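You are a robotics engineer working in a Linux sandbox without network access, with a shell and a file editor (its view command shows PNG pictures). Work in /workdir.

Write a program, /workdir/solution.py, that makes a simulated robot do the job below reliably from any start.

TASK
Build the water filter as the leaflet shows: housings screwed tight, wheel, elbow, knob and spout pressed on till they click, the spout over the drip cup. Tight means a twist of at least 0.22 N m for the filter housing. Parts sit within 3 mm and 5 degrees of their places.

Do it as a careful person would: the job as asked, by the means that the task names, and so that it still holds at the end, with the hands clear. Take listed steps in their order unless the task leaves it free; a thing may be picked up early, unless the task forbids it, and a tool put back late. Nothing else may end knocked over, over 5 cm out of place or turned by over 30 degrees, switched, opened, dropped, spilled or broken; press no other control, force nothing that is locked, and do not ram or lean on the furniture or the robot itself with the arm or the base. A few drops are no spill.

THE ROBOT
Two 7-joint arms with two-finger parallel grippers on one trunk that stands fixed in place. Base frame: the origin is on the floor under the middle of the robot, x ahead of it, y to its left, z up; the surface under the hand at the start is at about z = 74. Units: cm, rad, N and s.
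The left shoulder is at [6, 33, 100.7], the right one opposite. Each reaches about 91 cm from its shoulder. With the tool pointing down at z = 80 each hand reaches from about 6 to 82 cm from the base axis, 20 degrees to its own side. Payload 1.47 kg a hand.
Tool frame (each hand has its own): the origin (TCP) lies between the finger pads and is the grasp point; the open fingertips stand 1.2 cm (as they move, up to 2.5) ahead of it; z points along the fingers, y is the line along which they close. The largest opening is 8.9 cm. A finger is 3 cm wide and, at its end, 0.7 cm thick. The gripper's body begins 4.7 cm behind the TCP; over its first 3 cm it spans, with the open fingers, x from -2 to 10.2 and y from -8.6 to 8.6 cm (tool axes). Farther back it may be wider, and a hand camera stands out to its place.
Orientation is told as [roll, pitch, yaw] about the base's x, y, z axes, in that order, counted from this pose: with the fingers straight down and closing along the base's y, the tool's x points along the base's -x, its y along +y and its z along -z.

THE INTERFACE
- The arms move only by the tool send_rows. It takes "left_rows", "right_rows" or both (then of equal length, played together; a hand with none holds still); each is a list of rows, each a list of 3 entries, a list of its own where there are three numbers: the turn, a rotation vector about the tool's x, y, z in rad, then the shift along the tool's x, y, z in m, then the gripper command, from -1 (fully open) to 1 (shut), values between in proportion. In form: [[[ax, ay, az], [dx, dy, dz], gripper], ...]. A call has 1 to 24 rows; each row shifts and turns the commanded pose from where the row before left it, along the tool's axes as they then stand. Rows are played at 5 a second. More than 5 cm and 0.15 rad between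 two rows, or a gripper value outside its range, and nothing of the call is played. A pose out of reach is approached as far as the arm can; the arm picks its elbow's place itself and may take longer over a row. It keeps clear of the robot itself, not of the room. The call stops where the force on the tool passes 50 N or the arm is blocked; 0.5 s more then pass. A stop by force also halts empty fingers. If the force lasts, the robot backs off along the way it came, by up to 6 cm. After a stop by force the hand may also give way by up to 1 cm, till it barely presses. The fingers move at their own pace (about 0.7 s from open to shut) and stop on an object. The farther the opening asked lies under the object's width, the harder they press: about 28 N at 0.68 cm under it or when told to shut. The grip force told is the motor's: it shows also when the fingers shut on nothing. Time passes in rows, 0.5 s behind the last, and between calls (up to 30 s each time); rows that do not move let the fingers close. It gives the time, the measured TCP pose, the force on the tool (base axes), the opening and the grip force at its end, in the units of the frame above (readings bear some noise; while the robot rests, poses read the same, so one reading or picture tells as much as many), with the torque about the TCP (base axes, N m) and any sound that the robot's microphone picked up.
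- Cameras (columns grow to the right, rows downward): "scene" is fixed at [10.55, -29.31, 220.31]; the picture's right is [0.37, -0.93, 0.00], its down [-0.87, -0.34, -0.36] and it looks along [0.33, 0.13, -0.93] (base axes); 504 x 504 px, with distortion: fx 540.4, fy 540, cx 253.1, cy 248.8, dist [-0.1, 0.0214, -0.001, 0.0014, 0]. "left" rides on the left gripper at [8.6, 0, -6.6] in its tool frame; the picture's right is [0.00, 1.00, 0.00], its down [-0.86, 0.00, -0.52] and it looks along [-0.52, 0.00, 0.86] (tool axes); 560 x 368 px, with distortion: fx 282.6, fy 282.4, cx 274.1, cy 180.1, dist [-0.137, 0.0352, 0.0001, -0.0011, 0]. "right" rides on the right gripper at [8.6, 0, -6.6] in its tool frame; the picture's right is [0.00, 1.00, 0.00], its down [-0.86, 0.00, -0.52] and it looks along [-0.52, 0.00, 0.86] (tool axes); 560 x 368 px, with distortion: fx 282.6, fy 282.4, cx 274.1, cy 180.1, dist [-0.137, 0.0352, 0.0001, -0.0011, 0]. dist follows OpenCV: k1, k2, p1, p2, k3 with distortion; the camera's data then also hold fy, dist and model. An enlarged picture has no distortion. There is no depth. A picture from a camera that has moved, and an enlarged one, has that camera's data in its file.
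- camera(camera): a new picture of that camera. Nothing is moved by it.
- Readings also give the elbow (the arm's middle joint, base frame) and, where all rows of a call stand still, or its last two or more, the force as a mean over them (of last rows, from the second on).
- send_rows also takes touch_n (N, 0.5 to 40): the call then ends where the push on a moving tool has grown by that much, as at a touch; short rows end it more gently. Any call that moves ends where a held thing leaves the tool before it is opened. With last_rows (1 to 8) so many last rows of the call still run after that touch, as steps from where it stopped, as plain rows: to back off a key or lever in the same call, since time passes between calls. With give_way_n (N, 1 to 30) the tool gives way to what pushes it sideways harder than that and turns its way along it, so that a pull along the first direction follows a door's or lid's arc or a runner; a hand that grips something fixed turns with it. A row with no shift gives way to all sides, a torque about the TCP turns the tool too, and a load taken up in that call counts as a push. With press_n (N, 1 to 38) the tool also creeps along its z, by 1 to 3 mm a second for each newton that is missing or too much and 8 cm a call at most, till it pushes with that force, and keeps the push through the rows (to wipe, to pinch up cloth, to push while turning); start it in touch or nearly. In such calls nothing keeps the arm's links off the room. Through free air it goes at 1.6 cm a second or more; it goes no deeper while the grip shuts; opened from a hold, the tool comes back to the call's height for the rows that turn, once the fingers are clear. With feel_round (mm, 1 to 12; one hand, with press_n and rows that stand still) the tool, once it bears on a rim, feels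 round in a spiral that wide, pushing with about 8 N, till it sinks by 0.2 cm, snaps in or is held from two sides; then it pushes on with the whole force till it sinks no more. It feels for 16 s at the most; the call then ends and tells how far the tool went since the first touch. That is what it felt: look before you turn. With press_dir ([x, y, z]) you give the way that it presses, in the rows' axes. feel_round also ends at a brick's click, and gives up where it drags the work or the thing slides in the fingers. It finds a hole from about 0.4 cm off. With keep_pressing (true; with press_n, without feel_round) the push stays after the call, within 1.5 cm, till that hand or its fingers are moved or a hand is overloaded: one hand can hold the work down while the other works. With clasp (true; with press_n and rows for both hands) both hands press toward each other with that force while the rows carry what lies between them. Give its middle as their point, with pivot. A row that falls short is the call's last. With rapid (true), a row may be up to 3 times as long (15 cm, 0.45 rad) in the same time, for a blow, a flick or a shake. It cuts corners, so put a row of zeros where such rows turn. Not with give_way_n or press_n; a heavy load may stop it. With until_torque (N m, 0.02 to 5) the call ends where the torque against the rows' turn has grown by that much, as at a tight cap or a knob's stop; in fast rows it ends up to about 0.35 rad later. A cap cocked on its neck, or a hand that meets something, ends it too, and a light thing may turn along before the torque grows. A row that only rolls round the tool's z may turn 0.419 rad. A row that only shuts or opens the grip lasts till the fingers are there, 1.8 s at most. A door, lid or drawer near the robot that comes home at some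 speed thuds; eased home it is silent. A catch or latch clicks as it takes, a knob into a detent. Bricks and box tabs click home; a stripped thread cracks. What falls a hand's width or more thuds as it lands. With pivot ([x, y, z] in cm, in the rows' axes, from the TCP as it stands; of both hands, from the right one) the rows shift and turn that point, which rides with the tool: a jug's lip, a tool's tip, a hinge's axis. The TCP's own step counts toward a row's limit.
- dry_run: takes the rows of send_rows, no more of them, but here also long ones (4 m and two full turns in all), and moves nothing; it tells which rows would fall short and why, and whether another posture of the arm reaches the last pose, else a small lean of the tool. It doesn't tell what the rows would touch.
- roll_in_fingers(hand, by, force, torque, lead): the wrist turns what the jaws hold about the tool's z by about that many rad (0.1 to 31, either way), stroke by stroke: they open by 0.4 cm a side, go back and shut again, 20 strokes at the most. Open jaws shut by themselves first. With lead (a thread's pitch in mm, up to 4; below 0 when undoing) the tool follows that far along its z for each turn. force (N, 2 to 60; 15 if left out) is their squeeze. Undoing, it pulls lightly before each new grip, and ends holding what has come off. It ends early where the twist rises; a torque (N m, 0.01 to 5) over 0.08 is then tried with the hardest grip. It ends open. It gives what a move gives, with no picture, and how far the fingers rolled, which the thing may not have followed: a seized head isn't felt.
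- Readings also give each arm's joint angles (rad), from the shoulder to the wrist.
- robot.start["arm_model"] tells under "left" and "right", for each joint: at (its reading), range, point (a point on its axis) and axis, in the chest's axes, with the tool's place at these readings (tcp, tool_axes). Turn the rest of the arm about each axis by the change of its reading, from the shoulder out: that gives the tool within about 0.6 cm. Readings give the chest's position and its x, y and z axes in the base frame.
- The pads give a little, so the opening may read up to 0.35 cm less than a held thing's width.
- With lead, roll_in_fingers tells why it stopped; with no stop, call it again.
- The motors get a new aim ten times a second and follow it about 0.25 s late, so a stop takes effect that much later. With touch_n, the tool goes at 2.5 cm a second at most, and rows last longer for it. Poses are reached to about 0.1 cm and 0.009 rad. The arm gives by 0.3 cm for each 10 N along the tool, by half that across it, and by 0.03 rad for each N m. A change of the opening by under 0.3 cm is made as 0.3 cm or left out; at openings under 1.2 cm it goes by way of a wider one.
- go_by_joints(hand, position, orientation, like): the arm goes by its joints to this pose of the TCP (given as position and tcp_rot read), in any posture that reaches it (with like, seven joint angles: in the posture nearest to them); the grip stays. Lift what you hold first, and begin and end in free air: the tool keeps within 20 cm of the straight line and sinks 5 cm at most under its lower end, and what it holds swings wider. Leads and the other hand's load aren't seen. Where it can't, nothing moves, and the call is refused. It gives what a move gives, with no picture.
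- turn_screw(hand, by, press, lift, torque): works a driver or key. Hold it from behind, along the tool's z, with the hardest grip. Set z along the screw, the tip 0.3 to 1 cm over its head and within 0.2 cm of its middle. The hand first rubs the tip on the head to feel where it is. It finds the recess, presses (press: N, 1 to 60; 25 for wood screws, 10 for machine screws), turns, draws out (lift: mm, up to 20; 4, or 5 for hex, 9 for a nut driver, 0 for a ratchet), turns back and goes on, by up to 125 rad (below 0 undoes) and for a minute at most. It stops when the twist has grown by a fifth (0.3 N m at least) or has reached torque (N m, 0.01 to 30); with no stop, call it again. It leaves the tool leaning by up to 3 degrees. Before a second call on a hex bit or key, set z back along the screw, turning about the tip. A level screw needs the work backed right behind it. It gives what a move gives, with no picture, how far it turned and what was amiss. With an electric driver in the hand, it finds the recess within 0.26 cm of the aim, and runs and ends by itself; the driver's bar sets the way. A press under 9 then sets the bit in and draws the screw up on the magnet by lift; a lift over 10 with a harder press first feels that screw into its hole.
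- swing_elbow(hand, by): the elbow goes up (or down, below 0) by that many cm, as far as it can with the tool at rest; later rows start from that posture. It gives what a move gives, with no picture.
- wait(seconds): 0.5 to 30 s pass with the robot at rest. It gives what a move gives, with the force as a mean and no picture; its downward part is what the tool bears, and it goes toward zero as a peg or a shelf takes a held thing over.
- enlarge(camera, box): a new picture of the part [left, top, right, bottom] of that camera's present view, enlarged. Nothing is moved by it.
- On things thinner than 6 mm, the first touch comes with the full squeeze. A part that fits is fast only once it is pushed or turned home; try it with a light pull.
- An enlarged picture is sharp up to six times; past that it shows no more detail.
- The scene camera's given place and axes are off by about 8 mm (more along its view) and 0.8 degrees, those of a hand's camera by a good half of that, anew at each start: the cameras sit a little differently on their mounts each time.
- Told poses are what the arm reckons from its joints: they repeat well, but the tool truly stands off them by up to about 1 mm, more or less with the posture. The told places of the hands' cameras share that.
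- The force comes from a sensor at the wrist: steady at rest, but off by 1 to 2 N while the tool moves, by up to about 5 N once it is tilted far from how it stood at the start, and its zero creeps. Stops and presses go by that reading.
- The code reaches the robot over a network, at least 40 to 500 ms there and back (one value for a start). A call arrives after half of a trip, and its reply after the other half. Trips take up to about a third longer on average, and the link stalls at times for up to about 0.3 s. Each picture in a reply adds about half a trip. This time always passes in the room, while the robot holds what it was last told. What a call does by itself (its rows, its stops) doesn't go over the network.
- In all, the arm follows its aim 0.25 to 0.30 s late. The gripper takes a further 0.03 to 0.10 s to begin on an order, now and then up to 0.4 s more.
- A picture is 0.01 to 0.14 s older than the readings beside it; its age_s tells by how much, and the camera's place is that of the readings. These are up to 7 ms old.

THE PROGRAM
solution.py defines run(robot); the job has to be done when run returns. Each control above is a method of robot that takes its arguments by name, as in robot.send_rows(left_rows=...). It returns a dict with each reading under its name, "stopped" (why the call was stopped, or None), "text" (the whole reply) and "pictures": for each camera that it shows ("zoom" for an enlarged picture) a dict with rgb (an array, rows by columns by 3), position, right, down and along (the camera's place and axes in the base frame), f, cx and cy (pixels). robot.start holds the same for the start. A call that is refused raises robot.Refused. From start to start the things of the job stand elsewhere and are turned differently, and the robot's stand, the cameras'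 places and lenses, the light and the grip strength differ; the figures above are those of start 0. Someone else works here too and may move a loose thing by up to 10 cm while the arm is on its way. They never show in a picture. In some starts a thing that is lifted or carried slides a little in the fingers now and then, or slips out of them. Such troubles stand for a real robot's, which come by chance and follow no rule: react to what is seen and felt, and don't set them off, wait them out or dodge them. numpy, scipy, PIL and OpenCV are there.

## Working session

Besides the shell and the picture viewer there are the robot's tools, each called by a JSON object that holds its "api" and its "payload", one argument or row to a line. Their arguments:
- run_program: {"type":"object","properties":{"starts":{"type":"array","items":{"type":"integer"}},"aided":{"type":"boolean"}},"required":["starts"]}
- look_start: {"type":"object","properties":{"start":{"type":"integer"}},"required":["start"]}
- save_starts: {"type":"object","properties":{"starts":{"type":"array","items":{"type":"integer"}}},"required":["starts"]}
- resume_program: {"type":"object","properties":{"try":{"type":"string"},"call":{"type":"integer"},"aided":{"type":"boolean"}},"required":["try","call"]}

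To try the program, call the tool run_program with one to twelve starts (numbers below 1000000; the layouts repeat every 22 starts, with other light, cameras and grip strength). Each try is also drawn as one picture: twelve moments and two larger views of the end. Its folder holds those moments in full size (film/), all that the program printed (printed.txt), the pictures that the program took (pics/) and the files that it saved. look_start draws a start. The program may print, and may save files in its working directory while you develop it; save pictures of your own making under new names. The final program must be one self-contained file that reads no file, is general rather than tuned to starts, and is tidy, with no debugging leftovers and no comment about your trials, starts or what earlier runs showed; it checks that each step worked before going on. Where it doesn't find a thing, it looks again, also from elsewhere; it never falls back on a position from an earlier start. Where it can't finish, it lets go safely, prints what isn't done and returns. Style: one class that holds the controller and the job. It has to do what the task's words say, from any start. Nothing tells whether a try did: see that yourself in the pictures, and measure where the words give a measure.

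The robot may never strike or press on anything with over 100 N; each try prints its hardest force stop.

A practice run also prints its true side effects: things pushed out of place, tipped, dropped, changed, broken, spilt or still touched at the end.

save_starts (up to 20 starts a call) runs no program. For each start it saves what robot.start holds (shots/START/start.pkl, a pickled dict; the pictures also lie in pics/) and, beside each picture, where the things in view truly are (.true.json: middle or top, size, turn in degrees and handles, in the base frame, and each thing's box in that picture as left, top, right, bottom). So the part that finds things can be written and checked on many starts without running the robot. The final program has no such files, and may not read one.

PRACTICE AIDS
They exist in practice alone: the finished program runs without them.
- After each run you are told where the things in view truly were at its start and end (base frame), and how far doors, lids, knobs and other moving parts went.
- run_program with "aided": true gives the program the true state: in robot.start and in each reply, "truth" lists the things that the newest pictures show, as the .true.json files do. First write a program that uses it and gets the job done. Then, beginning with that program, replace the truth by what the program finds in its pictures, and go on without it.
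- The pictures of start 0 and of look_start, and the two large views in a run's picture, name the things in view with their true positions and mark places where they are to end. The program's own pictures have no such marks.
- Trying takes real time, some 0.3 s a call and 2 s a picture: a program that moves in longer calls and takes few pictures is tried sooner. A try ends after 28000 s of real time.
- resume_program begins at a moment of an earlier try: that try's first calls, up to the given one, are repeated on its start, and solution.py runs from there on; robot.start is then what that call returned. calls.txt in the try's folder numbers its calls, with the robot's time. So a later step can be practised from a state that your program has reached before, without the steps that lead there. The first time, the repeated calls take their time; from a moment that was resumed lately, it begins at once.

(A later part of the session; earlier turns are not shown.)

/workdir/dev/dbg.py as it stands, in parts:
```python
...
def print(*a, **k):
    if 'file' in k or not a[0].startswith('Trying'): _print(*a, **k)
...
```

{"api": "run_program", "payload": {
  "starts": [130,131,137,138,139,140,141,142,143,144],
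  "aided": false
}}

```text
start 130: the program ran to its end; ended at 1402 s after 567 calls; force stops 0; side effects: none; picture: runs/072_start130/film.png
truly, at the start (base frame, cm): water filter base middle [61.4, -3.5, 76.4], turned -90.0 degrees; sealing ring middle [55.4, 34.8, 75.4], turned 87.0 degrees; sediment cartridge middle [40.0, -5.4, 77.5], turned 142.0 degrees; cartridge cap middle [34.8, -28.0, 75.1], turned 133.0 degrees; sealing ring middle [55.1, 27.3, 75.4], turned 87.0 degrees; carbon cartridge middle [40.3, 22.4, 77.5], turned 105.0 degrees; cartridge cap middle [49.0, -3.7, 75.1], turned -177.0 degrees; sealing ring middle [54.7, 19.8, 75.4], turned 87.0 degrees; mineral cartridge middle [61.7, 25.7, 77.5], turned -85.0 degrees; cartridge cap middle [86.5, -34.2, 75.1], turned 136.0 degrees; top bar middle [73.5, 4.7, 75.4], turned -90.0 degrees; spout collar middle [37.8, -18.9, 75.0], turned 5.0 degrees; drip cup middle [59.2, -28.5, 75.1], turned 79.0 degrees; drip grid middle [61.0, -38.1, 75.3], turned -61.0 degrees; filter housing middle [70.2, 35.5, 76.7], turned -169.0 degrees; filter housing middle [71.3, 22.7, 76.7], turned 125.0 degrees
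truly, at the end (base frame, cm): water filter base middle [61.1, -3.6, 76.4], turned -90.0 degrees; sealing ring middle [65.2, -9.4, 77.0], turned 89.0 degrees; sediment cartridge middle [65.3, 7.3, 80.3], turned 173.0 degrees; sealing ring middle [65.3, -1.0, 77.0], turned 31.0 degrees; carbon cartridge middle [65.3, -1.0, 80.3], turned 121.0 degrees; cartridge cap middle [65.3, 7.2, 84.1], turned -163.0 degrees; sealing ring middle [65.2, 7.3, 77.0], turned 73.0 degrees; mineral cartridge middle [65.3, -9.4, 80.3], turned -10.0 degrees; top bar middle [65.3, -1.0, 88.1], turned -90.0 degrees; spout collar middle [66.7, -17.1, 77.8], turned 20.0 degrees; drip cup middle [56.3, -17.2, 75.9], turned -145.0 degrees; drip grid middle [56.3, -17.1, 76.5], turned 89.0 degrees; filter housing middle [65.3, -9.3, 82.7], turned 165.0 degrees; filter housing middle [65.2, 7.3, 82.7], turned 66.0 degrees; filter housing middle [65.2, -1.0, 82.7], turned -126.0 degrees; month wheel middle [65.3, -1.0, 89.6], turned -15.0 degrees
The water filter is built.

start 131: the program ran to its end; ended at 1860 s after 754 calls; force stops 0; side effects: none; picture: runs/072_start131/film.png
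truly, at the start (base frame, cm): water filter base middle [61.4, -13.5, 76.4], turned -90.0 degrees; sealing ring middle [53.2, 26.0, 75.4], turned 94.0 degrees; sediment cartridge middle [45.1, -3.9, 77.5], turned -98.0 degrees; cartridge cap middle [62.4, -42.5, 75.1], turned -118.0 degrees; sealing ring middle [53.7, 18.5, 75.4], turned 94.0 degrees; carbon cartridge middle [39.5, 7.4, 77.5], turned 129.0 degrees; cartridge cap middle [54.2, -36.7, 75.1], turned -173.0 degrees; sealing ring middle [54.2, 11.1, 75.4], turned 94.0 degrees; mineral cartridge middle [62.3, 17.8, 77.5], turned 113.0 degrees; cartridge cap middle [74.8, -28.6, 75.1], turned -162.0 degrees; top bar middle [74.7, -11.7, 75.4], turned -99.0 degrees; spout collar middle [48.5, -24.0, 75.0], turned -73.0 degrees; drip cup middle [41.1, -46.6, 75.1], turned 172.0 degrees; drip grid middle [56.5, -53.0, 75.3], turned -38.0 degrees; filter housing middle [34.3, 20.2, 76.7], turned 90.0 degrees; filter housing middle [89.0, 24.5, 76.7], turned 41.0 degrees
truly, at the end (base frame, cm): water filter base middle [61.3, -13.5, 76.4], turned -90.0 degrees; sealing ring middle [65.3, -2.7, 77.0], turned 103.0 degrees; sediment cartridge middle [65.4, -2.7, 80.3], turned -67.0 degrees; sealing ring middle [65.5, -11.0, 77.0], turned 104.0 degrees; carbon cartridge middle [65.4, -11.0, 80.3], turned -110.0 degrees; sealing ring middle [65.5, -19.2, 77.0], turned 54.0 degrees; mineral cartridge middle [65.4, -19.3, 80.3], turned 143.0 degrees; cartridge cap middle [65.4, -19.4, 84.1], turned -161.0 degrees; top bar middle [65.5, -11.0, 88.1], turned -90.0 degrees; spout collar middle [66.9, -27.0, 77.8], turned -104.0 degrees; drip cup middle [56.5, -27.1, 75.9], turned -38.0 degrees; drip grid middle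 [56.6, -27.1, 76.5], turned 155.0 degrees; filter housing middle [65.4, -2.7, 82.7], turned 133.0 degrees; filter housing middle [65.4, -19.3, 82.7], turned 89.0 degrees; filter housing middle [65.4, -11.0, 82.7], turned 176.0 degrees; month wheel middle [65.5, -11.0, 89.6], turned 56.0 degrees
Trying again: the right arm was stopped on its way.
Trying again: the top bar did not come up.
Trying again: the fingers met something on their way to the top bar.
Trying again: the fingers met something on their way to the top bar.
The water filter is built.

start 137: the program ran to its end; ended at 1442 s after 586 calls; force stops 0; side effects: none; picture: runs/072_start137/film.png
truly, at the start (base frame, cm): water filter base middle [48.1, 0.7, 76.4], turned 176.0 degrees; sealing ring middle [55.5, 31.4, 75.4], turned 90.0 degrees; sediment cartridge middle [41.5, 26.2, 77.5], turned -103.0 degrees; cartridge cap middle [47.4, -17.8, 75.1], turned -156.0 degrees; sealing ring middle [55.5, 23.9, 75.4], turned 90.0 degrees; carbon cartridge middle [46.8, 17.0, 77.5], turned 91.0 degrees; cartridge cap middle [51.9, -32.7, 75.1], turned -168.0 degrees; sealing ring middle [55.5, 16.4, 75.4], turned 90.0 degrees; mineral cartridge middle [62.9, 21.0, 77.5], turned 116.0 degrees; cartridge cap middle [63.9, -21.5, 75.1], turned 43.0 degrees; top bar middle [73.4, -5.8, 75.4], turned -92.0 degrees; spout collar middle [35.4, -34.8, 75.0], turned 66.0 degrees; drip cup middle [85.1, -33.4, 75.1], turned -178.0 degrees; drip grid middle [62.9, -37.2, 75.3], turned -55.0 degrees; filter housing middle [66.7, 33.7, 76.7], turned -96.0 degrees; filter housing middle [89.0, 29.0, 76.7], turned -88.0 degrees
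truly, at the end (base frame, cm): water filter base middle [48.1, 0.7, 76.4], turned 176.0 degrees; sealing ring middle [50.3, -3.7, 77.0], turned 43.0 degrees; sediment cartridge middle [58.5, -4.2, 80.3], turned -138.0 degrees; cartridge cap middle [58.4, -4.2, 84.1], turned -144.0 degrees; sealing ring middle [58.6, -4.2, 77.0], turned 55.0 degrees; carbon cartridge middle [50.3, -3.6, 80.3], turned 72.0 degrees; cartridge cap middle [42.1, -3.0, 84.1], turned -127.0 degrees; sealing ring middle [42.0, -2.9, 77.0], turned 72.0 degrees; mineral cartridge middle [42.1, -3.0, 80.3], turned 82.0 degrees; cartridge cap middle [50.3, -3.6, 84.1], turned 69.0 degrees; top bar middle [50.3, -3.5, 88.1], turned -4.0 degrees; spout collar middle [34.1, -3.8, 77.8], turned 167.0 degrees; drip cup middle [34.9, 6.6, 75.9], turned 88.0 degrees; drip grid middle [34.9, 6.6, 76.5], turned 0.0 degrees; filter housing middle [50.3, -3.6, 82.7], turned 75.0 degrees; filter housing middle [42.0, -3.0, 82.7], turned -129.0 degrees
The water filter is built.

start 138: the program ran to its end; ended at 1428 s after 663 calls; force stops 0; side effects: none; picture: runs/072_start138/film.png
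truly, at the start (base frame, cm): water filter base middle [61.4, -3.5, 76.4], turned -90.0 degrees; sealing ring middle [55.3, 36.2, 75.4], turned 62.0 degrees; sediment cartridge middle [74.0, 20.5, 77.5], turned -141.0 degrees; cartridge cap middle [46.9, -18.7, 75.1], turned -56.0 degrees; sealing ring middle [51.8, 29.6, 75.4], turned 62.0 degrees; carbon cartridge middle [63.0, 31.4, 77.5], turned -158.0 degrees; cartridge cap middle [42.5, -27.4, 75.1], turned 124.0 degrees; sealing ring middle [48.2, 23.0, 75.4], turned 62.0 degrees; mineral cartridge middle [38.0, 35.5, 77.5], turned 40.0 degrees; cartridge cap middle [51.5, -26.8, 75.1], turned -110.0 degrees; top bar middle [73.9, 3.8, 75.4], turned -99.0 degrees; spout collar middle [74.9, -18.0, 75.0], turned 73.0 degrees; drip cup middle [64.1, -35.4, 75.1], turned 90.0 degrees; drip grid middle [79.8, -30.6, 75.3], turned -81.0 degrees; filter housing middle [89.5, 27.2, 76.7], turned -163.0 degrees; filter housing middle [75.3, 31.7, 76.7], turned 36.0 degrees
truly, at the end (base frame, cm): water filter base middle [61.2, -3.5, 76.4], turned -90.0 degrees; sealing ring middle [65.3, 7.3, 77.0], turned 61.0 degrees; sediment cartridge middle [65.4, 7.3, 80.3], turned -141.0 degrees; sealing ring middle [65.3, -1.0, 77.0], turned 77.0 degrees; carbon cartridge middle [65.4, -1.0, 80.3], turned -174.0 degrees; cartridge cap middle [65.4, -9.3, 84.1], turned 139.0 degrees; sealing ring middle [65.4, -9.3, 77.0], turned 74.0 degrees; mineral cartridge middle [65.4, -9.3, 80.3], turned 115.0 degrees; cartridge cap middle [65.4, -1.1, 84.1], turned -95.0 degrees; top bar middle [65.3, -1.1, 88.1], turned -90.0 degrees; spout collar middle [66.7, -17.0, 77.8], turned 89.0 degrees; drip cup middle [56.3,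 -17.1, 75.9], turned 150.0 degrees; drip grid middle [56.3, -17.1, 76.5], turned 84.0 degrees; filter housing middle [65.3, -9.3, 82.7], turned 127.0 degrees; filter housing middle [65.4, 7.3, 82.7], turned 124.0 degrees; filter housing middle [65.3, -1.0, 82.7], turned -151.0 degrees
Trying again: the sealing ring is not where it should be.
Trying again: the fingers caught on the knob.
The water filter is built.

start 139: the program ran to its end; ended at 1190 s after 545 calls; force stops 0; side effects: none; picture: runs/072_start139/film.png
truly, at the start (base frame, cm): water filter base middle [62.1, -4.9, 76.4], turned -92.0 degrees; sealing ring middle [51.4, 39.5, 75.4], turned 89.0 degrees; sediment cartridge middle [91.2, 37.0, 77.5], turned 66.0 degrees; cartridge cap middle [60.0, -27.6, 75.1], turned 77.0 degrees; sealing ring middle [51.2, 32.0, 75.4], turned 89.0 degrees; carbon cartridge middle [76.3, 29.3, 77.5], turned 89.0 degrees; cartridge cap middle [48.0, -45.1, 75.1], turned 84.0 degrees; sealing ring middle [51.0, 24.5, 75.4], turned 89.0 degrees; mineral cartridge middle [69.2, 33.7, 77.5], turned -155.0 degrees; cartridge cap middle [63.1, -44.2, 75.1], turned -46.0 degrees; top bar middle [74.9, -4.8, 75.4], turned -89.0 degrees; spout collar middle [46.5, -13.6, 75.0], turned -136.0 degrees; drip cup middle [55.6, -35.8, 75.1], turned 84.0 degrees; drip grid middle [39.5, -36.4, 75.3], turned 8.0 degrees; filter housing middle [86.3, 26.1, 76.7], turned -141.0 degrees; filter housing middle [39.9, 8.2, 76.7], turned -134.0 degrees
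truly, at the end (base frame, cm): water filter base middle [61.8, -5.0, 76.4], turned -92.0 degrees; sealing ring middle [66.2, 5.7, 77.0], turned 88.0 degrees; sediment cartridge middle [66.3, 5.7, 80.3], turned -26.0 degrees; cartridge cap middle [66.3, 5.8, 84.1], turned -150.0 degrees; sealing ring middle [66.0, -2.6, 77.0], turned 79.0 degrees; carbon cartridge middle [66.1, -2.6, 80.3], turned 73.0 degrees; sealing ring middle [65.8, -10.9, 77.0], turned 58.0 degrees; mineral cartridge middle [65.8, -10.9, 80.3], turned -99.0 degrees; top bar middle [66.0, -2.5, 88.1], turned -92.0 degrees; spout collar middle [66.9, -18.7, 77.8], turned -78.0 degrees; drip cup middle [56.6, -18.4, 75.9], turned 127.0 degrees; drip grid middle [56.6, -18.4, 76.5], turned 111.0 degrees; filter housing middle [65.8, -10.9, 82.7], turned -154.0 degrees; filter housing middle [66.0, -2.6, 82.7], turned 99.0 degrees; filter housing middle [66.2, 5.7, 82.7], turned 65.0 degrees; month wheel middle [66.0, -2.5, 89.6], turned -80.0 degrees
The water filter is built.

start 140: the program ran to its end; ended at 1219 s after 500 calls; force stops 0; side effects: none; picture: runs/072_start140/film.png
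truly, at the start (base frame, cm): water filter base middle [51.7, 0.5, 76.4], turned -1.0 degrees; sealing ring middle [51.0, 37.9, 75.4], turned 102.0 degrees; sediment cartridge middle [87.4, 35.4, 77.5], turned -33.0 degrees; cartridge cap middle [56.7, -38.4, 75.1], turned 8.0 degrees; sealing ring middle [52.6, 30.6, 75.4], turned 102.0 degrees; carbon cartridge middle [64.1, 20.8, 77.5], turned -116.0 degrees; cartridge cap middle [83.2, -33.7, 75.1], turned 87.0 degrees; sealing ring middle [54.3, 23.2, 75.4], turned 102.0 degrees; mineral cartridge middle [61.6, 14.7, 77.5], turned -112.0 degrees; cartridge cap middle [38.3, -41.9, 75.1], turned -94.0 degrees; top bar middle [73.4, -1.3, 75.4], turned -91.0 degrees; spout collar middle [58.6, -15.3, 75.0], turned 12.0 degrees; drip cup middle [91.2, -31.6, 75.1], turned 79.0 degrees; drip grid middle [46.6, -20.8, 75.3], turned -127.0 degrees; filter housing middle [39.4, 24.9, 76.7], turned 141.0 degrees; filter housing middle [63.1, 35.0, 76.7], turned -111.0 degrees
truly, at the end (base frame, cm): water filter base middle [51.7, 0.6, 76.4], turned -2.0 degrees; sealing ring middle [57.6, 4.6, 77.0], turned 88.0 degrees; sediment cartridge middle [41.0, 5.0, 80.3], turned 168.0 degrees; cartridge cap middle [41.0, 5.0, 84.1], turned 82.0 degrees; sealing ring middle [49.2, 4.8, 77.0], turned 56.0 degrees; carbon cartridge middle [49.2, 4.8, 80.3], turned -147.0 degrees; cartridge cap middle [49.2, 4.7, 84.1], turned -94.0 degrees; sealing ring middle [40.9, 5.1, 77.0], turned 41.0 degrees; mineral cartridge middle [57.6, 4.6, 80.3], turned -113.0 degrees; cartridge cap middle [57.6, 4.6, 84.1], turned 9.0 degrees; top bar middle [49.3, 4.8, 88.1], turned 178.0 degrees; spout collar middle [65.5, 5.8, 77.8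], turned 0.0 degrees; drip cup middle [65.2, -4.7, 75.9], turned 153.0 degrees; drip grid middle [65.2, -4.6, 76.5], turned -98.0 degrees; filter housing middle [41.0, 5.0, 82.7], turned 13.0 degrees; filter housing middle [57.6, 4.5, 82.7], turned 49.0 degrees
The water filter is built.

start 141: the program ran to its end; ended at 1184 s after 514 calls; force stops 0; side effects: none; picture: runs/072_start141/film.png
truly, at the start (base frame, cm): water filter base middle [60.7, -3.5, 76.4], turned -92.0 degrees; sealing ring middle [56.0, 36.5, 75.4], turned 103.0 degrees; sediment cartridge middle [49.0, 31.8, 77.5], turned 105.0 degrees; cartridge cap middle [80.7, -32.6, 75.1], turned -126.0 degrees; sealing ring middle [57.6, 29.2, 75.4], turned 103.0 degrees; carbon cartridge middle [41.9, 6.4, 77.5], turned 17.0 degrees; cartridge cap middle [55.6, -26.7, 75.1], turned 142.0 degrees; sealing ring middle [59.3, 21.8, 75.4], turned 103.0 degrees; mineral cartridge middle [46.5, 16.0, 77.5], turned -50.0 degrees; cartridge cap middle [60.7, -35.4, 75.1], turned 100.0 degrees; top bar middle [75.8, -5.1, 75.4], turned -92.0 degrees; spout collar middle [44.3, -3.5, 75.0], turned -20.0 degrees; drip cup middle [33.6, -22.0, 75.1], turned -12.0 degrees; drip grid middle [42.8, -35.8, 75.3], turned 92.0 degrees; filter housing middle [69.8, 24.6, 76.7], turned -133.0 degrees; filter housing middle [74.6, 36.7, 76.7], turned 160.0 degrees
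truly, at the end (base frame, cm): water filter base middle [60.6, -3.4, 76.4], turned -92.0 degrees; sealing ring middle [64.8, -1.0, 77.0], turned 101.0 degrees; sediment cartridge middle [65.2, 7.2, 80.3], turned 88.0 degrees; sealing ring middle [64.5, -9.3, 77.0], turned 120.0 degrees; cartridge cap middle [65.3, 7.2, 84.1], turned -55.0 degrees; sealing ring middle [65.2, 7.2, 77.0], turned 88.0 degrees; mineral cartridge middle [64.6, -9.4, 80.3], turned 37.0 degrees; top bar middle [64.9, -1.0, 88.1], turned -92.0 degrees; spout collar middle [65.6, -17.1, 77.8], turned 53.0 degrees; drip cup middle [55.2, -16.8, 75.9], turned -45.0 degrees; drip grid middle [55.2, -16.7, 76.5], turned -136.0 degrees; filter housing middle [65.2, 7.2, 82.7], turned 56.0 degrees; filter housing middle [64.8, -1.1, 82.7], turned -179.0 degrees; filter housing middle [64.5, -9.4, 82.7], turned -157.0 degrees; month wheel middle [64.9, -1.0, 89.6], turned -110.0 degrees; inlet elbow middle [66.1, 12.6, 78.9], turned -91.0 degrees
The water filter is built.

start 142: the program ran to its end; ended at 1441 s after 546 calls; force stops 0; side effects: none; picture: runs/072_start142/film.png
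truly, at the start (base frame, cm): water filter base middle [49.5, 1.7, 76.4], turned -172.0 degrees; sealing ring middle [60.8, 31.6, 75.4], turned 68.0 degrees; sediment cartridge middle [74.0, 9.3, 77.5], turned 4.0 degrees; cartridge cap middle [66.0, -13.3, 75.1], turned -150.0 degrees; sealing ring middle [58.0, 24.6, 75.4], turned 68.0 degrees; carbon cartridge middle [72.1, 36.3, 77.5], turned 15.0 degrees; cartridge cap middle [84.1, -33.5, 75.1], turned -143.0 degrees; sealing ring middle [55.3, 17.6, 75.4], turned 68.0 degrees; mineral cartridge middle [45.7, 23.0, 77.5], turned -135.0 degrees; cartridge cap middle [90.3, -43.2, 75.1], turned -47.0 degrees; top bar middle [74.7, -6.6, 75.4], turned -77.0 degrees; spout collar middle [53.0, -17.5, 75.0], turned -96.0 degrees; drip cup middle [48.0, -43.1, 75.1], turned 97.0 degrees; drip grid middle [56.3, -36.9, 75.3], turned -166.0 degrees; filter housing middle [43.1, 34.8, 76.7], turned 115.0 degrees; filter housing middle [74.8, 25.1, 76.7], turned 83.0 degrees
truly, at the end (base frame, cm): water filter base middle [49.6, 1.8, 76.4], turned -173.0 degrees; sealing ring middle [44.4, -3.1, 77.0], turned 17.0 degrees; sealing ring middle [60.9, -0.9, 77.0], turned 73.0 degrees; sealing ring middle [52.6, -2.0, 77.0], turned 58.0 degrees; mineral cartridge middle [44.4, -3.1, 80.3], turned -159.0 degrees; cartridge cap middle [44.4, -3.0, 84.1], turned 165.0 degrees; top bar middle [52.6, -1.9, 88.1], turned -173.0 degrees; spout collar middle [36.8, -5.4, 77.8], turned -103.0 degrees; drip cup middle [35.5, 4.9, 75.9], turned 135.0 degrees; drip grid middle [35.5, 4.9, 76.5], turned -114.0 degrees; filter housing middle [60.8, -0.9, 82.7], turned 117.0 degrees; filter housing middle [52.6, -2.0, 82.7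], turned -159.0 degrees; filter housing middle [44.4, -3.0, 82.7], turned 158.0 degrees; month wheel middle [52.6, -1.9, 89.6], turned 86.0 degrees; inlet elbow middle [66.3, -0.9, 78.9], turned -172.0 degrees; filter spout middle [36.2, -0.6, 84.0], turned -172.0 degrees
solution.py:1533: UserWarning: Gimbal lock detected. Setting third angle to zero since it is not possible to uniquely determine all angles.
  self.follow(hand, joints, tool)
The water filter is built.

start 143: the program ran to its end; ended at 1247 s after 587 calls; force stops 0; side effects: none; picture: runs/072_start143/film.png
truly, at the start (base frame, cm): water filter base middle [62.6, -8.4, 76.4], turned 97.0 degrees; sealing ring middle [43.1, 30.2, 75.4], turned 107.0 degrees; sediment cartridge middle [75.1, 17.9, 77.5], turned -129.0 degrees; cartridge cap middle [35.5, -16.4, 75.1], turned -32.0 degrees; sealing ring middle [45.2, 23.0, 75.4], turned 107.0 degrees; carbon cartridge middle [40.0, -7.5, 77.5], turned 85.0 degrees; cartridge cap middle [64.3, -34.3, 75.1], turned -21.0 degrees; sealing ring middle [47.4, 15.9, 75.4], turned 107.0 degrees; mineral cartridge middle [61.8, 36.2, 77.5], turned 175.0 degrees; cartridge cap middle [58.0, -46.0, 75.1], turned -35.0 degrees; top bar middle [75.4, -8.5, 75.4], turned -90.0 degrees; spout collar middle [83.7, -44.3, 75.0], turned 168.0 degrees; drip cup middle [55.4, -36.5, 75.1], turned -167.0 degrees; drip grid middle [46.9, -42.1, 75.3], turned -126.0 degrees; filter housing middle [88.3, 29.2, 76.7], turned 145.0 degrees; filter housing middle [65.1, 22.7, 76.7], turned 79.0 degrees
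truly, at the end (base frame, cm): water filter base middle [62.5, -8.3, 76.4], turned 96.0 degrees; sealing ring middle [58.7, -11.1, 77.0], turned 105.0 degrees; sediment cartridge middle [59.6, -19.4, 80.3], turned -123.0 degrees; sealing ring middle [57.8, -2.9, 77.0], turned 111.0 degrees; cartridge cap middle [59.6, -19.4, 84.1], turned 0.0 degrees; sealing ring middle [59.6, -19.4, 77.0], turned 67.0 degrees; mineral cartridge middle [57.8, -3.0, 80.3], turned -103.0 degrees; cartridge cap middle [57.8, -3.0, 84.1], turned 30.0 degrees; top bar middle [58.7, -11.2, 88.1], turned -84.0 degrees; spout collar middle [55.6, 4.7, 77.8], turned 69.0 degrees; drip cup middle [66.0, 5.8, 75.9], turned -11.0 degrees; drip grid middle [66.0, 5.8, 76.5], turned 30.0 degrees; filter housing middle [57.8, -2.9, 82.7], turned 50.0 degrees; filter housing middle [59.6, -19.4, 82.7], turned 65.0 degrees; filter housing middle [58.7, -11.2, 82.7], turned 69.0 degrees; month wheel middle [58.7, -11.2, 89.6], turned -114.0 degrees
Trying again: the sealing ring is not where it should be.
The water filter is built.

start 144: the program ran to its end; ended at 1184 s after 541 calls; force stops 0; side effects: none; picture: runs/072_start144/film.png
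truly, at the start (base frame, cm): water filter base middle [52.1, -0.1, 76.4], turned 180.0 degrees; sealing ring middle [57.8, 35.9, 75.4], turned 98.0 degrees; sediment cartridge middle [69.2, 26.5, 77.5], turned 81.0 degrees; cartridge cap middle [44.6, -34.3, 75.1], turned -156.0 degrees; sealing ring middle [58.9, 28.5, 75.4], turned 98.0 degrees; carbon cartridge middle [39.0, 16.1, 77.5], turned -72.0 degrees; cartridge cap middle [50.0, -15.4, 75.1], turned -107.0 degrees; sealing ring middle [60.0, 21.1, 75.4], turned 98.0 degrees; mineral cartridge middle [37.0, 38.3, 77.5], turned 70.0 degrees; cartridge cap middle [79.8, -43.1, 75.1], turned -150.0 degrees; top bar middle [73.5, -1.9, 75.4], turned -87.0 degrees; spout collar middle [54.9, -37.0, 75.0], turned 59.0 degrees; drip cup middle [45.5, -24.4, 75.1], turned 169.0 degrees; drip grid middle [69.8, -17.9, 75.3], turned 20.0 degrees; filter housing middle [77.5, 28.6, 76.7], turned 83.0 degrees; filter housing middle [50.8, 12.7, 76.7], turned -1.0 degrees
truly, at the end (base frame, cm): water filter base middle [52.1, 0.0, 76.4], turned 180.0 degrees; sealing ring middle [46.4, -4.1, 77.0], turned 57.0 degrees; sediment cartridge middle [62.9, -4.2, 80.3], turned 51.0 degrees; sealing ring middle [63.0, -4.1, 77.0], turned 67.0 degrees; sealing ring middle [54.6, -4.2, 77.0], turned 91.0 degrees; mineral cartridge middle [46.4, -4.2, 80.3], turned 25.0 degrees; cartridge cap middle [46.3, -4.1, 84.1], turned -169.0 degrees; top bar middle [54.7, -4.2, 88.1], turned 180.0 degrees; spout collar middle [38.5, -5.5, 77.8], turned 103.0 degrees; drip cup middle [38.6, 4.8, 75.9], turned -146.0 degrees; drip grid middle [38.6, 4.8, 76.5], turned 66.0 degrees; filter housing middle [54.6, -4.2, 82.7],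 turned -175.0 degrees; filter housing middle [62.9, -4.2, 82.7], turned 138.0 degrees; filter housing middle [46.3, -4.1, 82.7], turned -150.0 degrees; month wheel middle [54.7, -4.2, 89.6], turned 36.0 degrees; inlet elbow middle [68.4, -5.0, 78.9], turned -178.0 degrees
The water filter is built.
```

```bash
cd /workdir; ls runs/072_start131 runs/072_start131/film; ls runs/072_start131/pics | tail -4; python -c "
from PIL import Image
import glob
for f in sorted(glob.glob('runs/072_start131/film/*'))[-4:]+['runs/072_start131/film.png']:
    try:print(f,Image.open(f).size)
    except Exception as e: print(f,e)"; tail -3 runs/072_start131/calls.txt
```

```text
runs/072_start131:
calls.txt
film
film.png
pics
printed.txt
solution.py

runs/072_start131/film:
00_0s.png
01_47s.png
02_113s.png
03_164s.png
04_257s.png
05_358s.png
06_554s.png
07_872s.png
08_1106s.png
09_1299s.png
10_1600s.png
11_1860s.png
811_right.json
811_right.png
813_right.json
813_right.png
runs/072_start131/film/08_1106s.png (640, 400)
runs/072_start131/film/09_1299s.png (640, 400)
runs/072_start131/film/10_1600s.png (640, 400)
runs/072_start131/film/11_1860s.png (640, 400)
runs/072_start131/film.png (1280, 1000)
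751 1854.6 s camera
752 1859.2 s go_by_joints
753 1860.3 s go_by_joints
```

View /workdir/runs/072_start131/film.png

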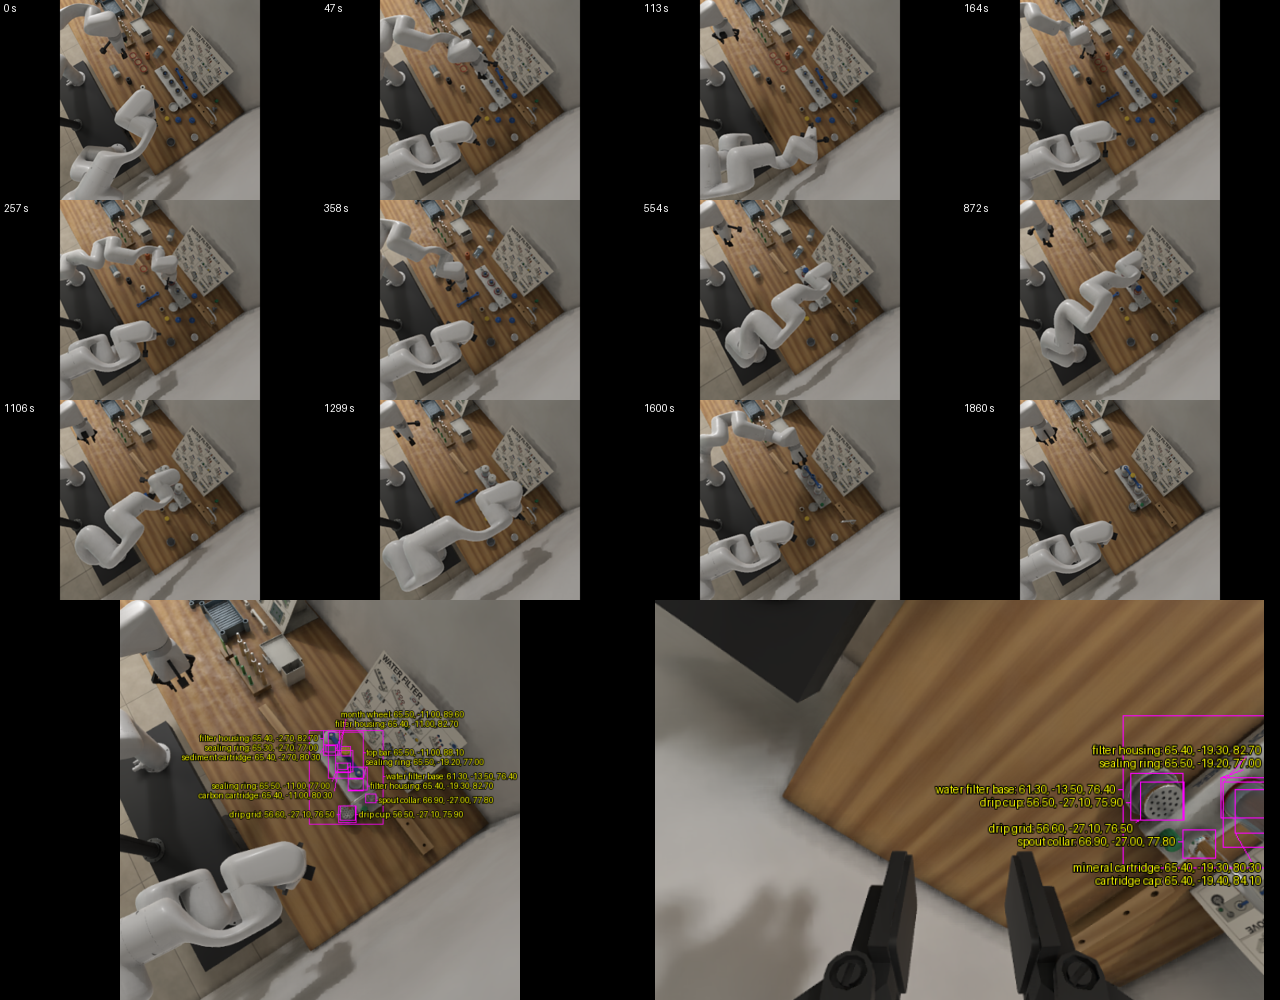

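```bash
cd /workdir/dev; cat > endv.py <<'E'
import glob,sys,cv2,numpy as np
ims=[]
for d in sorted(glob.glob('/workdir/runs/%s_*'%sys.argv[1]))[slice(*eval(sys.argv[2]))]:
    fs=sorted(glob.glob(d+'/pics/*.png'),key=lambda f:int(f.split('/')[-1].split('_')[0]))[-3:]
    row=[]
    for f in fs:
        im=cv2.imread(f)[0:300,20:540];im=np.clip(im*min(2,235/np.percentile(im,99.5)),0,255).astype(np.uint8);row.append(im)
    row=np.hstack(row);cv2.putText(row,d[-8:],(5,20),0,.7,(0,255,255),2);ims.append(row)
cv2.imwrite(sys.argv[3],np.vstack(ims))
E
python endv.py 072 "(0,5)" /workdir/v/a.png; python endv.py 072 "(5,10)" /workdir/v/b.png
```

```text
(no output)
```

View /workdir/v/a.png

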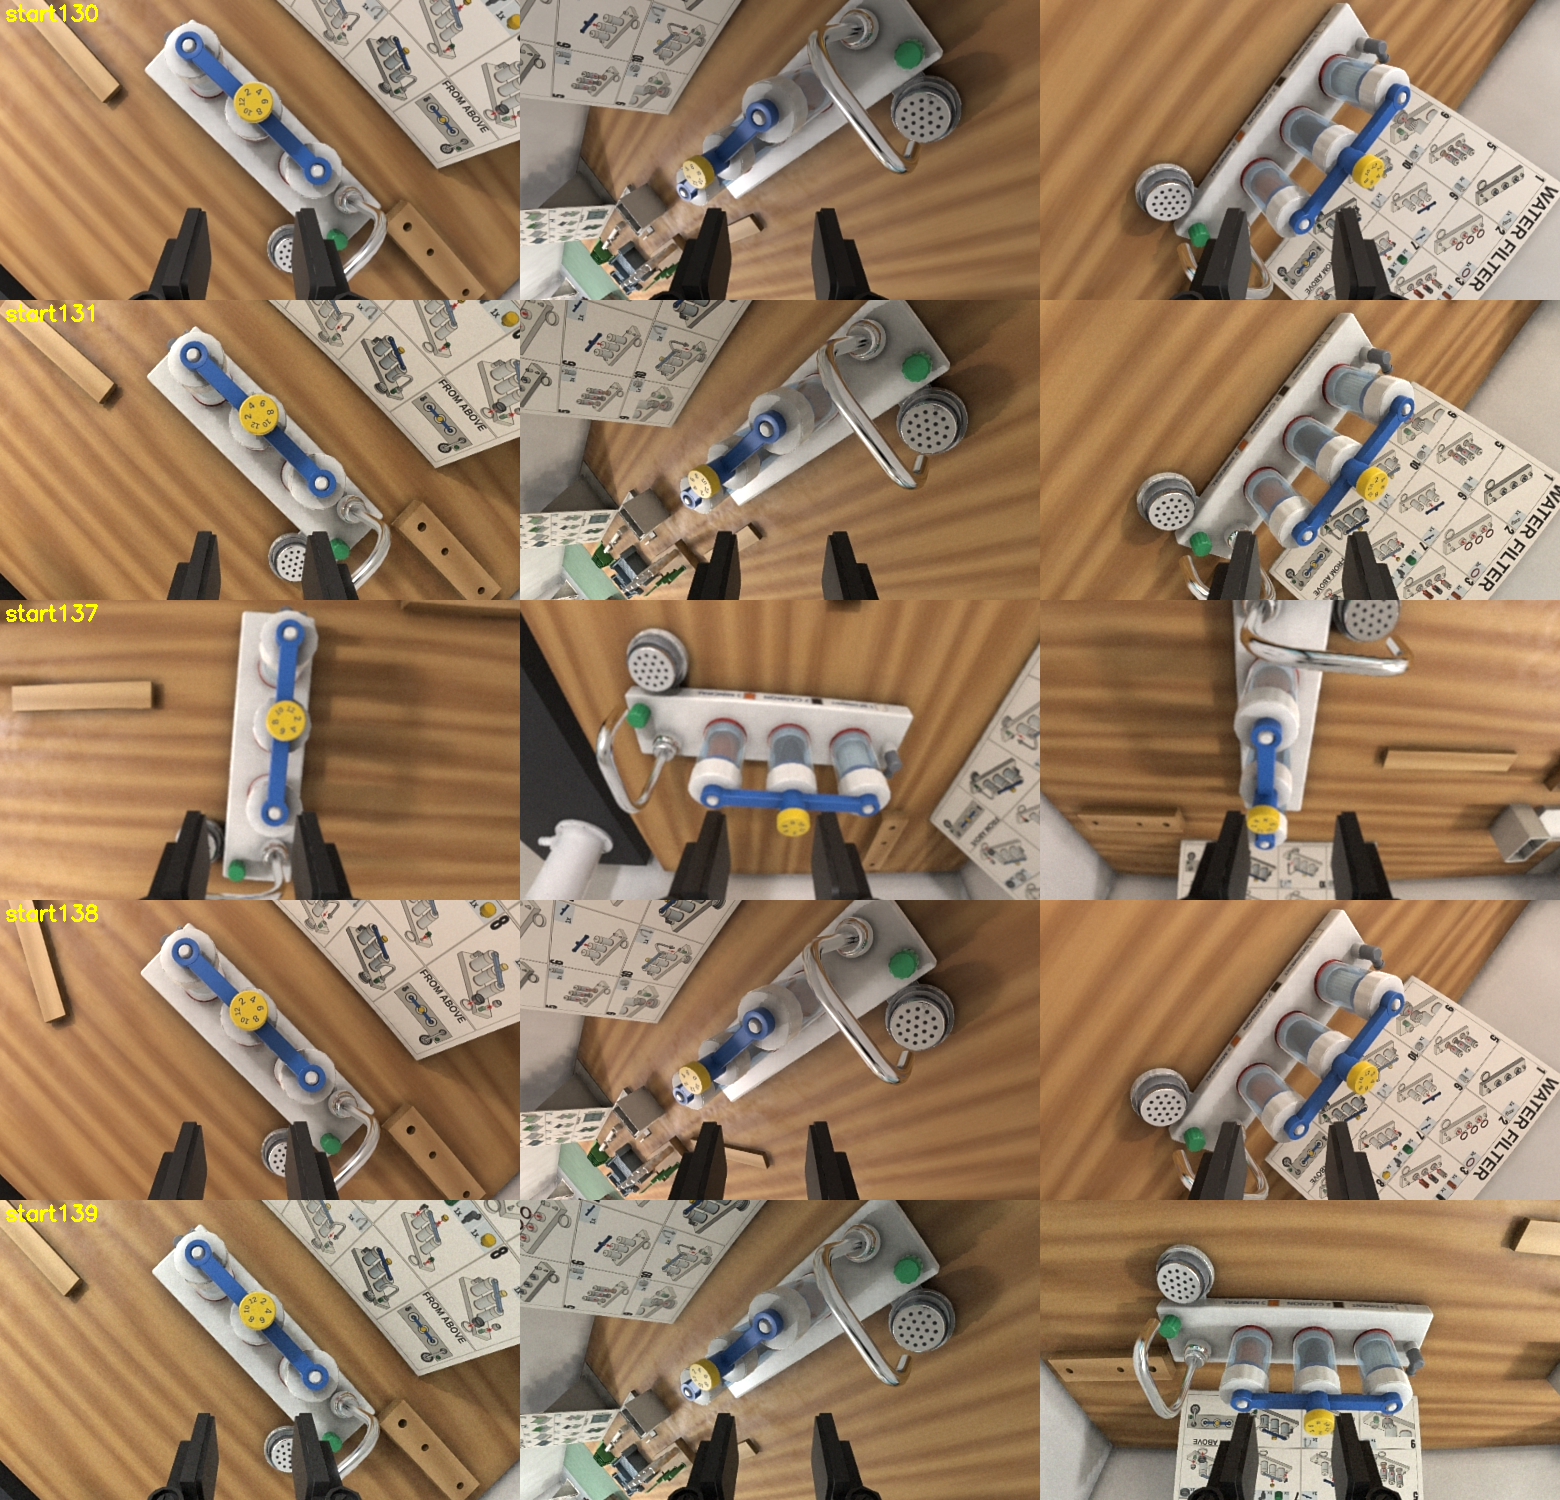

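View /workdir/v/b.png

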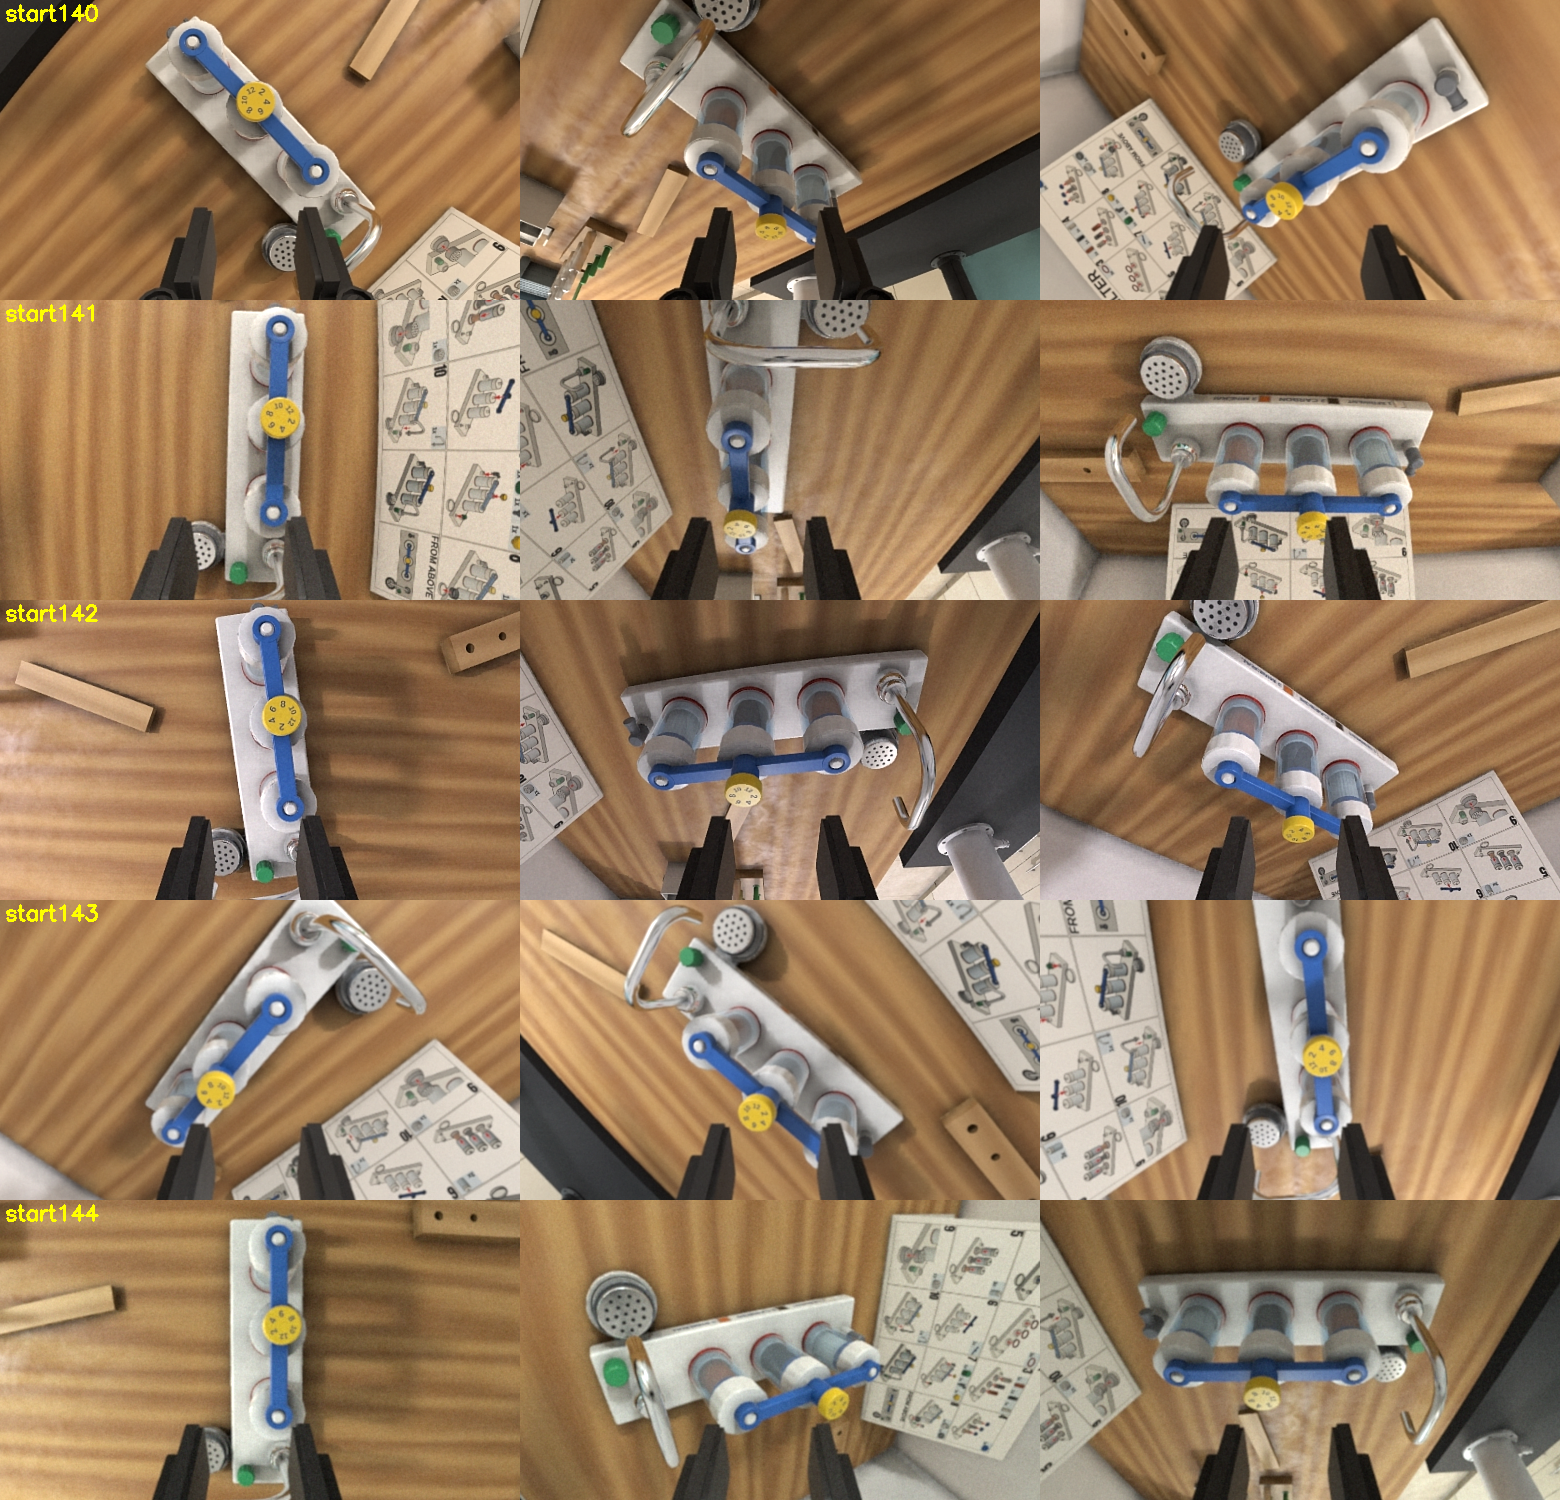

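```bash
cd /workdir; ls v | head -30; ls runs | head -14; ls runs/*/pics/*zoom* 2>/dev/null | head -20; ls runs/00[1-4]*/ | head -40
```

```text
a.png
b.png
c.png
f22.png
f24.png
f26.png
f27.png
f28.png
f29.png
f30.png
f31.png
f33.png
f34.png
f35.png
f38.png
f39.png
f40.png
f41.png
o0.png
o1.png
002_start1
003_start0
004_start0
005_start0
005_start1
005_start2
005_start3
006_start0
006_start16
007_start16
008_start16
009_start16
010_start16
011_start22
runs/003_start0/pics/004_zoom.json
runs/003_start0/pics/004_zoom.png
runs/003_start0/pics/005_zoom.json
runs/003_start0/pics/005_zoom.png
runs/003_start0/pics/006_zoom.json
runs/003_start0/pics/006_zoom.png
runs/003_start0/pics/007_zoom.json
runs/003_start0/pics/007_zoom.png
runs/003_start0/pics/008_zoom.json
runs/003_start0/pics/008_zoom.png
runs/003_start0/pics/009_zoom.json
runs/003_start0/pics/009_zoom.png
runs/003_start0/pics/010_zoom.json
runs/003_start0/pics/010_zoom.png
runs/003_start0/pics/011_zoom.json
runs/003_start0/pics/011_zoom.png
runs/003_start0/pics/012_zoom.json
runs/003_start0/pics/012_zoom.png
runs/003_start0/pics/015_zoom.json
runs/003_start0/pics/015_zoom.png
runs/002_start1/:
pics

runs/003_start0/:
calls.txt
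film
film.png
pics
printed.txt
solution.py

runs/004_start0/:
calls.txt
film
film.png
pics
printed.txt
solution.py
```

```bash
cd /workdir; cmp solution.py runs/072_start131/solution.py && echo same_as_tested; cmp solution.py /tmp/final_1.py && echo same_as_backup; wc solution.py; python -c "import ast;t=ast.parse(open('solution.py').read());print([n.name for n in t.body if isinstance(n,(ast.ClassDef,ast.FunctionDef))])"; grep -nE "open\(|pickle|truth|imwrite|\.save\(|np\.load|start [0-9]|trial|debug" solution.py | head; for d in runs/072_*; do echo "== $d"; cat $d/printed.txt | head -20; done
```

```text
same_as_tested
same_as_backup
  2417  15512 129713 solution.py
['unit', 'turn', 'turn_vector', 'pose', 'yawed', 'turns_of', 'is_upright', 'twisted', 'inverse', 'carry', 'shifted', 'axes_along', 'heading', 'angle_between', 'tube', 'hollow', 'box', 'shape_of', 'creases', 'limbs', 'hidden', 'distance_to', 'skin', 'fingertip', 'fingers', 'hand_shape', 'hand_points', 'hold', 'clears', 'grasps_of', 'shun', 'straight_grasps', 'rough_grasps', 'kind', 'astride', 'bend', 'thing_at', 'among', 'seat', 'built', 'last_seat', 'camera_of', 'tones_of', 'lens_of', 'view_of', 'clear_of', 'colours_at', 'camera_in', 'pixels_of', 'sample', 'unblocked', 'visible_edges', 'finger_edges', 'edge_strength', 'edge_agreement', 'edge_match', 'nudged', 'fit_edges', 'freedoms_of', 'swivel_of', 'cells_of', 'from_above', 'map_cells', 'unexplained', 'colour_maps', 'template_of', 'is_round', 'proposals', 'faces_shown', 'weakest_way', 'agreement', 'best_views', 'square', 'bare_table', 'room_of', 'searched', 'grid_of', 'settled', 'footprints', 'find', 'overlaps', 'middle_of', 'spread', 'outlines_of', 'novelty_of', 'evidence', 'jostled', 'is_sunk', 'dots_on', 'underside_shown', 'lead_of', 'laid_flat', 'best_fit',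 'fallen_poses', 'best_coloured', 'find_fallen', 'arm_of', 'link_motions', 'tools_at', 'arm_points', 'solve_joints', 'first_guess', 'relief_of', 'crowding', 'trespass', 'postures_for', 'reach_along', 'parked', 'ways_out', 'ways_between', 'effort', 'hazard', 'best_route', 'way_up', 'raised', 'lifts_off', 'within_reach', 'reach_for', 'cheapest', 'best_move', 'next_kit', 'far_corner', 'ground_of', 'on_floor', 'free_places', 'goals_at', 'Failure', 'Refusal', 'FilterBuilder', 'run']
== runs/072_start130
The water filter is built.
== runs/072_start131
Trying again: the right arm was stopped on its way.
Trying again: the top bar did not come up.
Trying again: the fingers met something on their way to the top bar.
Trying again: the fingers met something on their way to the top bar.
The water filter is built.
== runs/072_start137
The water filter is built.
== runs/072_start138
Trying again: the sealing ring is not where it should be.
Trying again: the fingers caught on the knob.
The water filter is built.
== runs/072_start139
The water filter is built.
== runs/072_start140
The water filter is built.
== runs/072_start141
The water filter is built.
== runs/072_start142
solution.py:1533: UserWarning: Gimbal lock detected. Setting third angle to zero since it is not possible to uniquely determine all angles.
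  self.follow(hand, joints, tool)
The water filter is built.
== runs/072_start143
Trying again: the sealing ring is not where it should be.
The water filter is built.
== runs/072_start144
The water filter is built.
```

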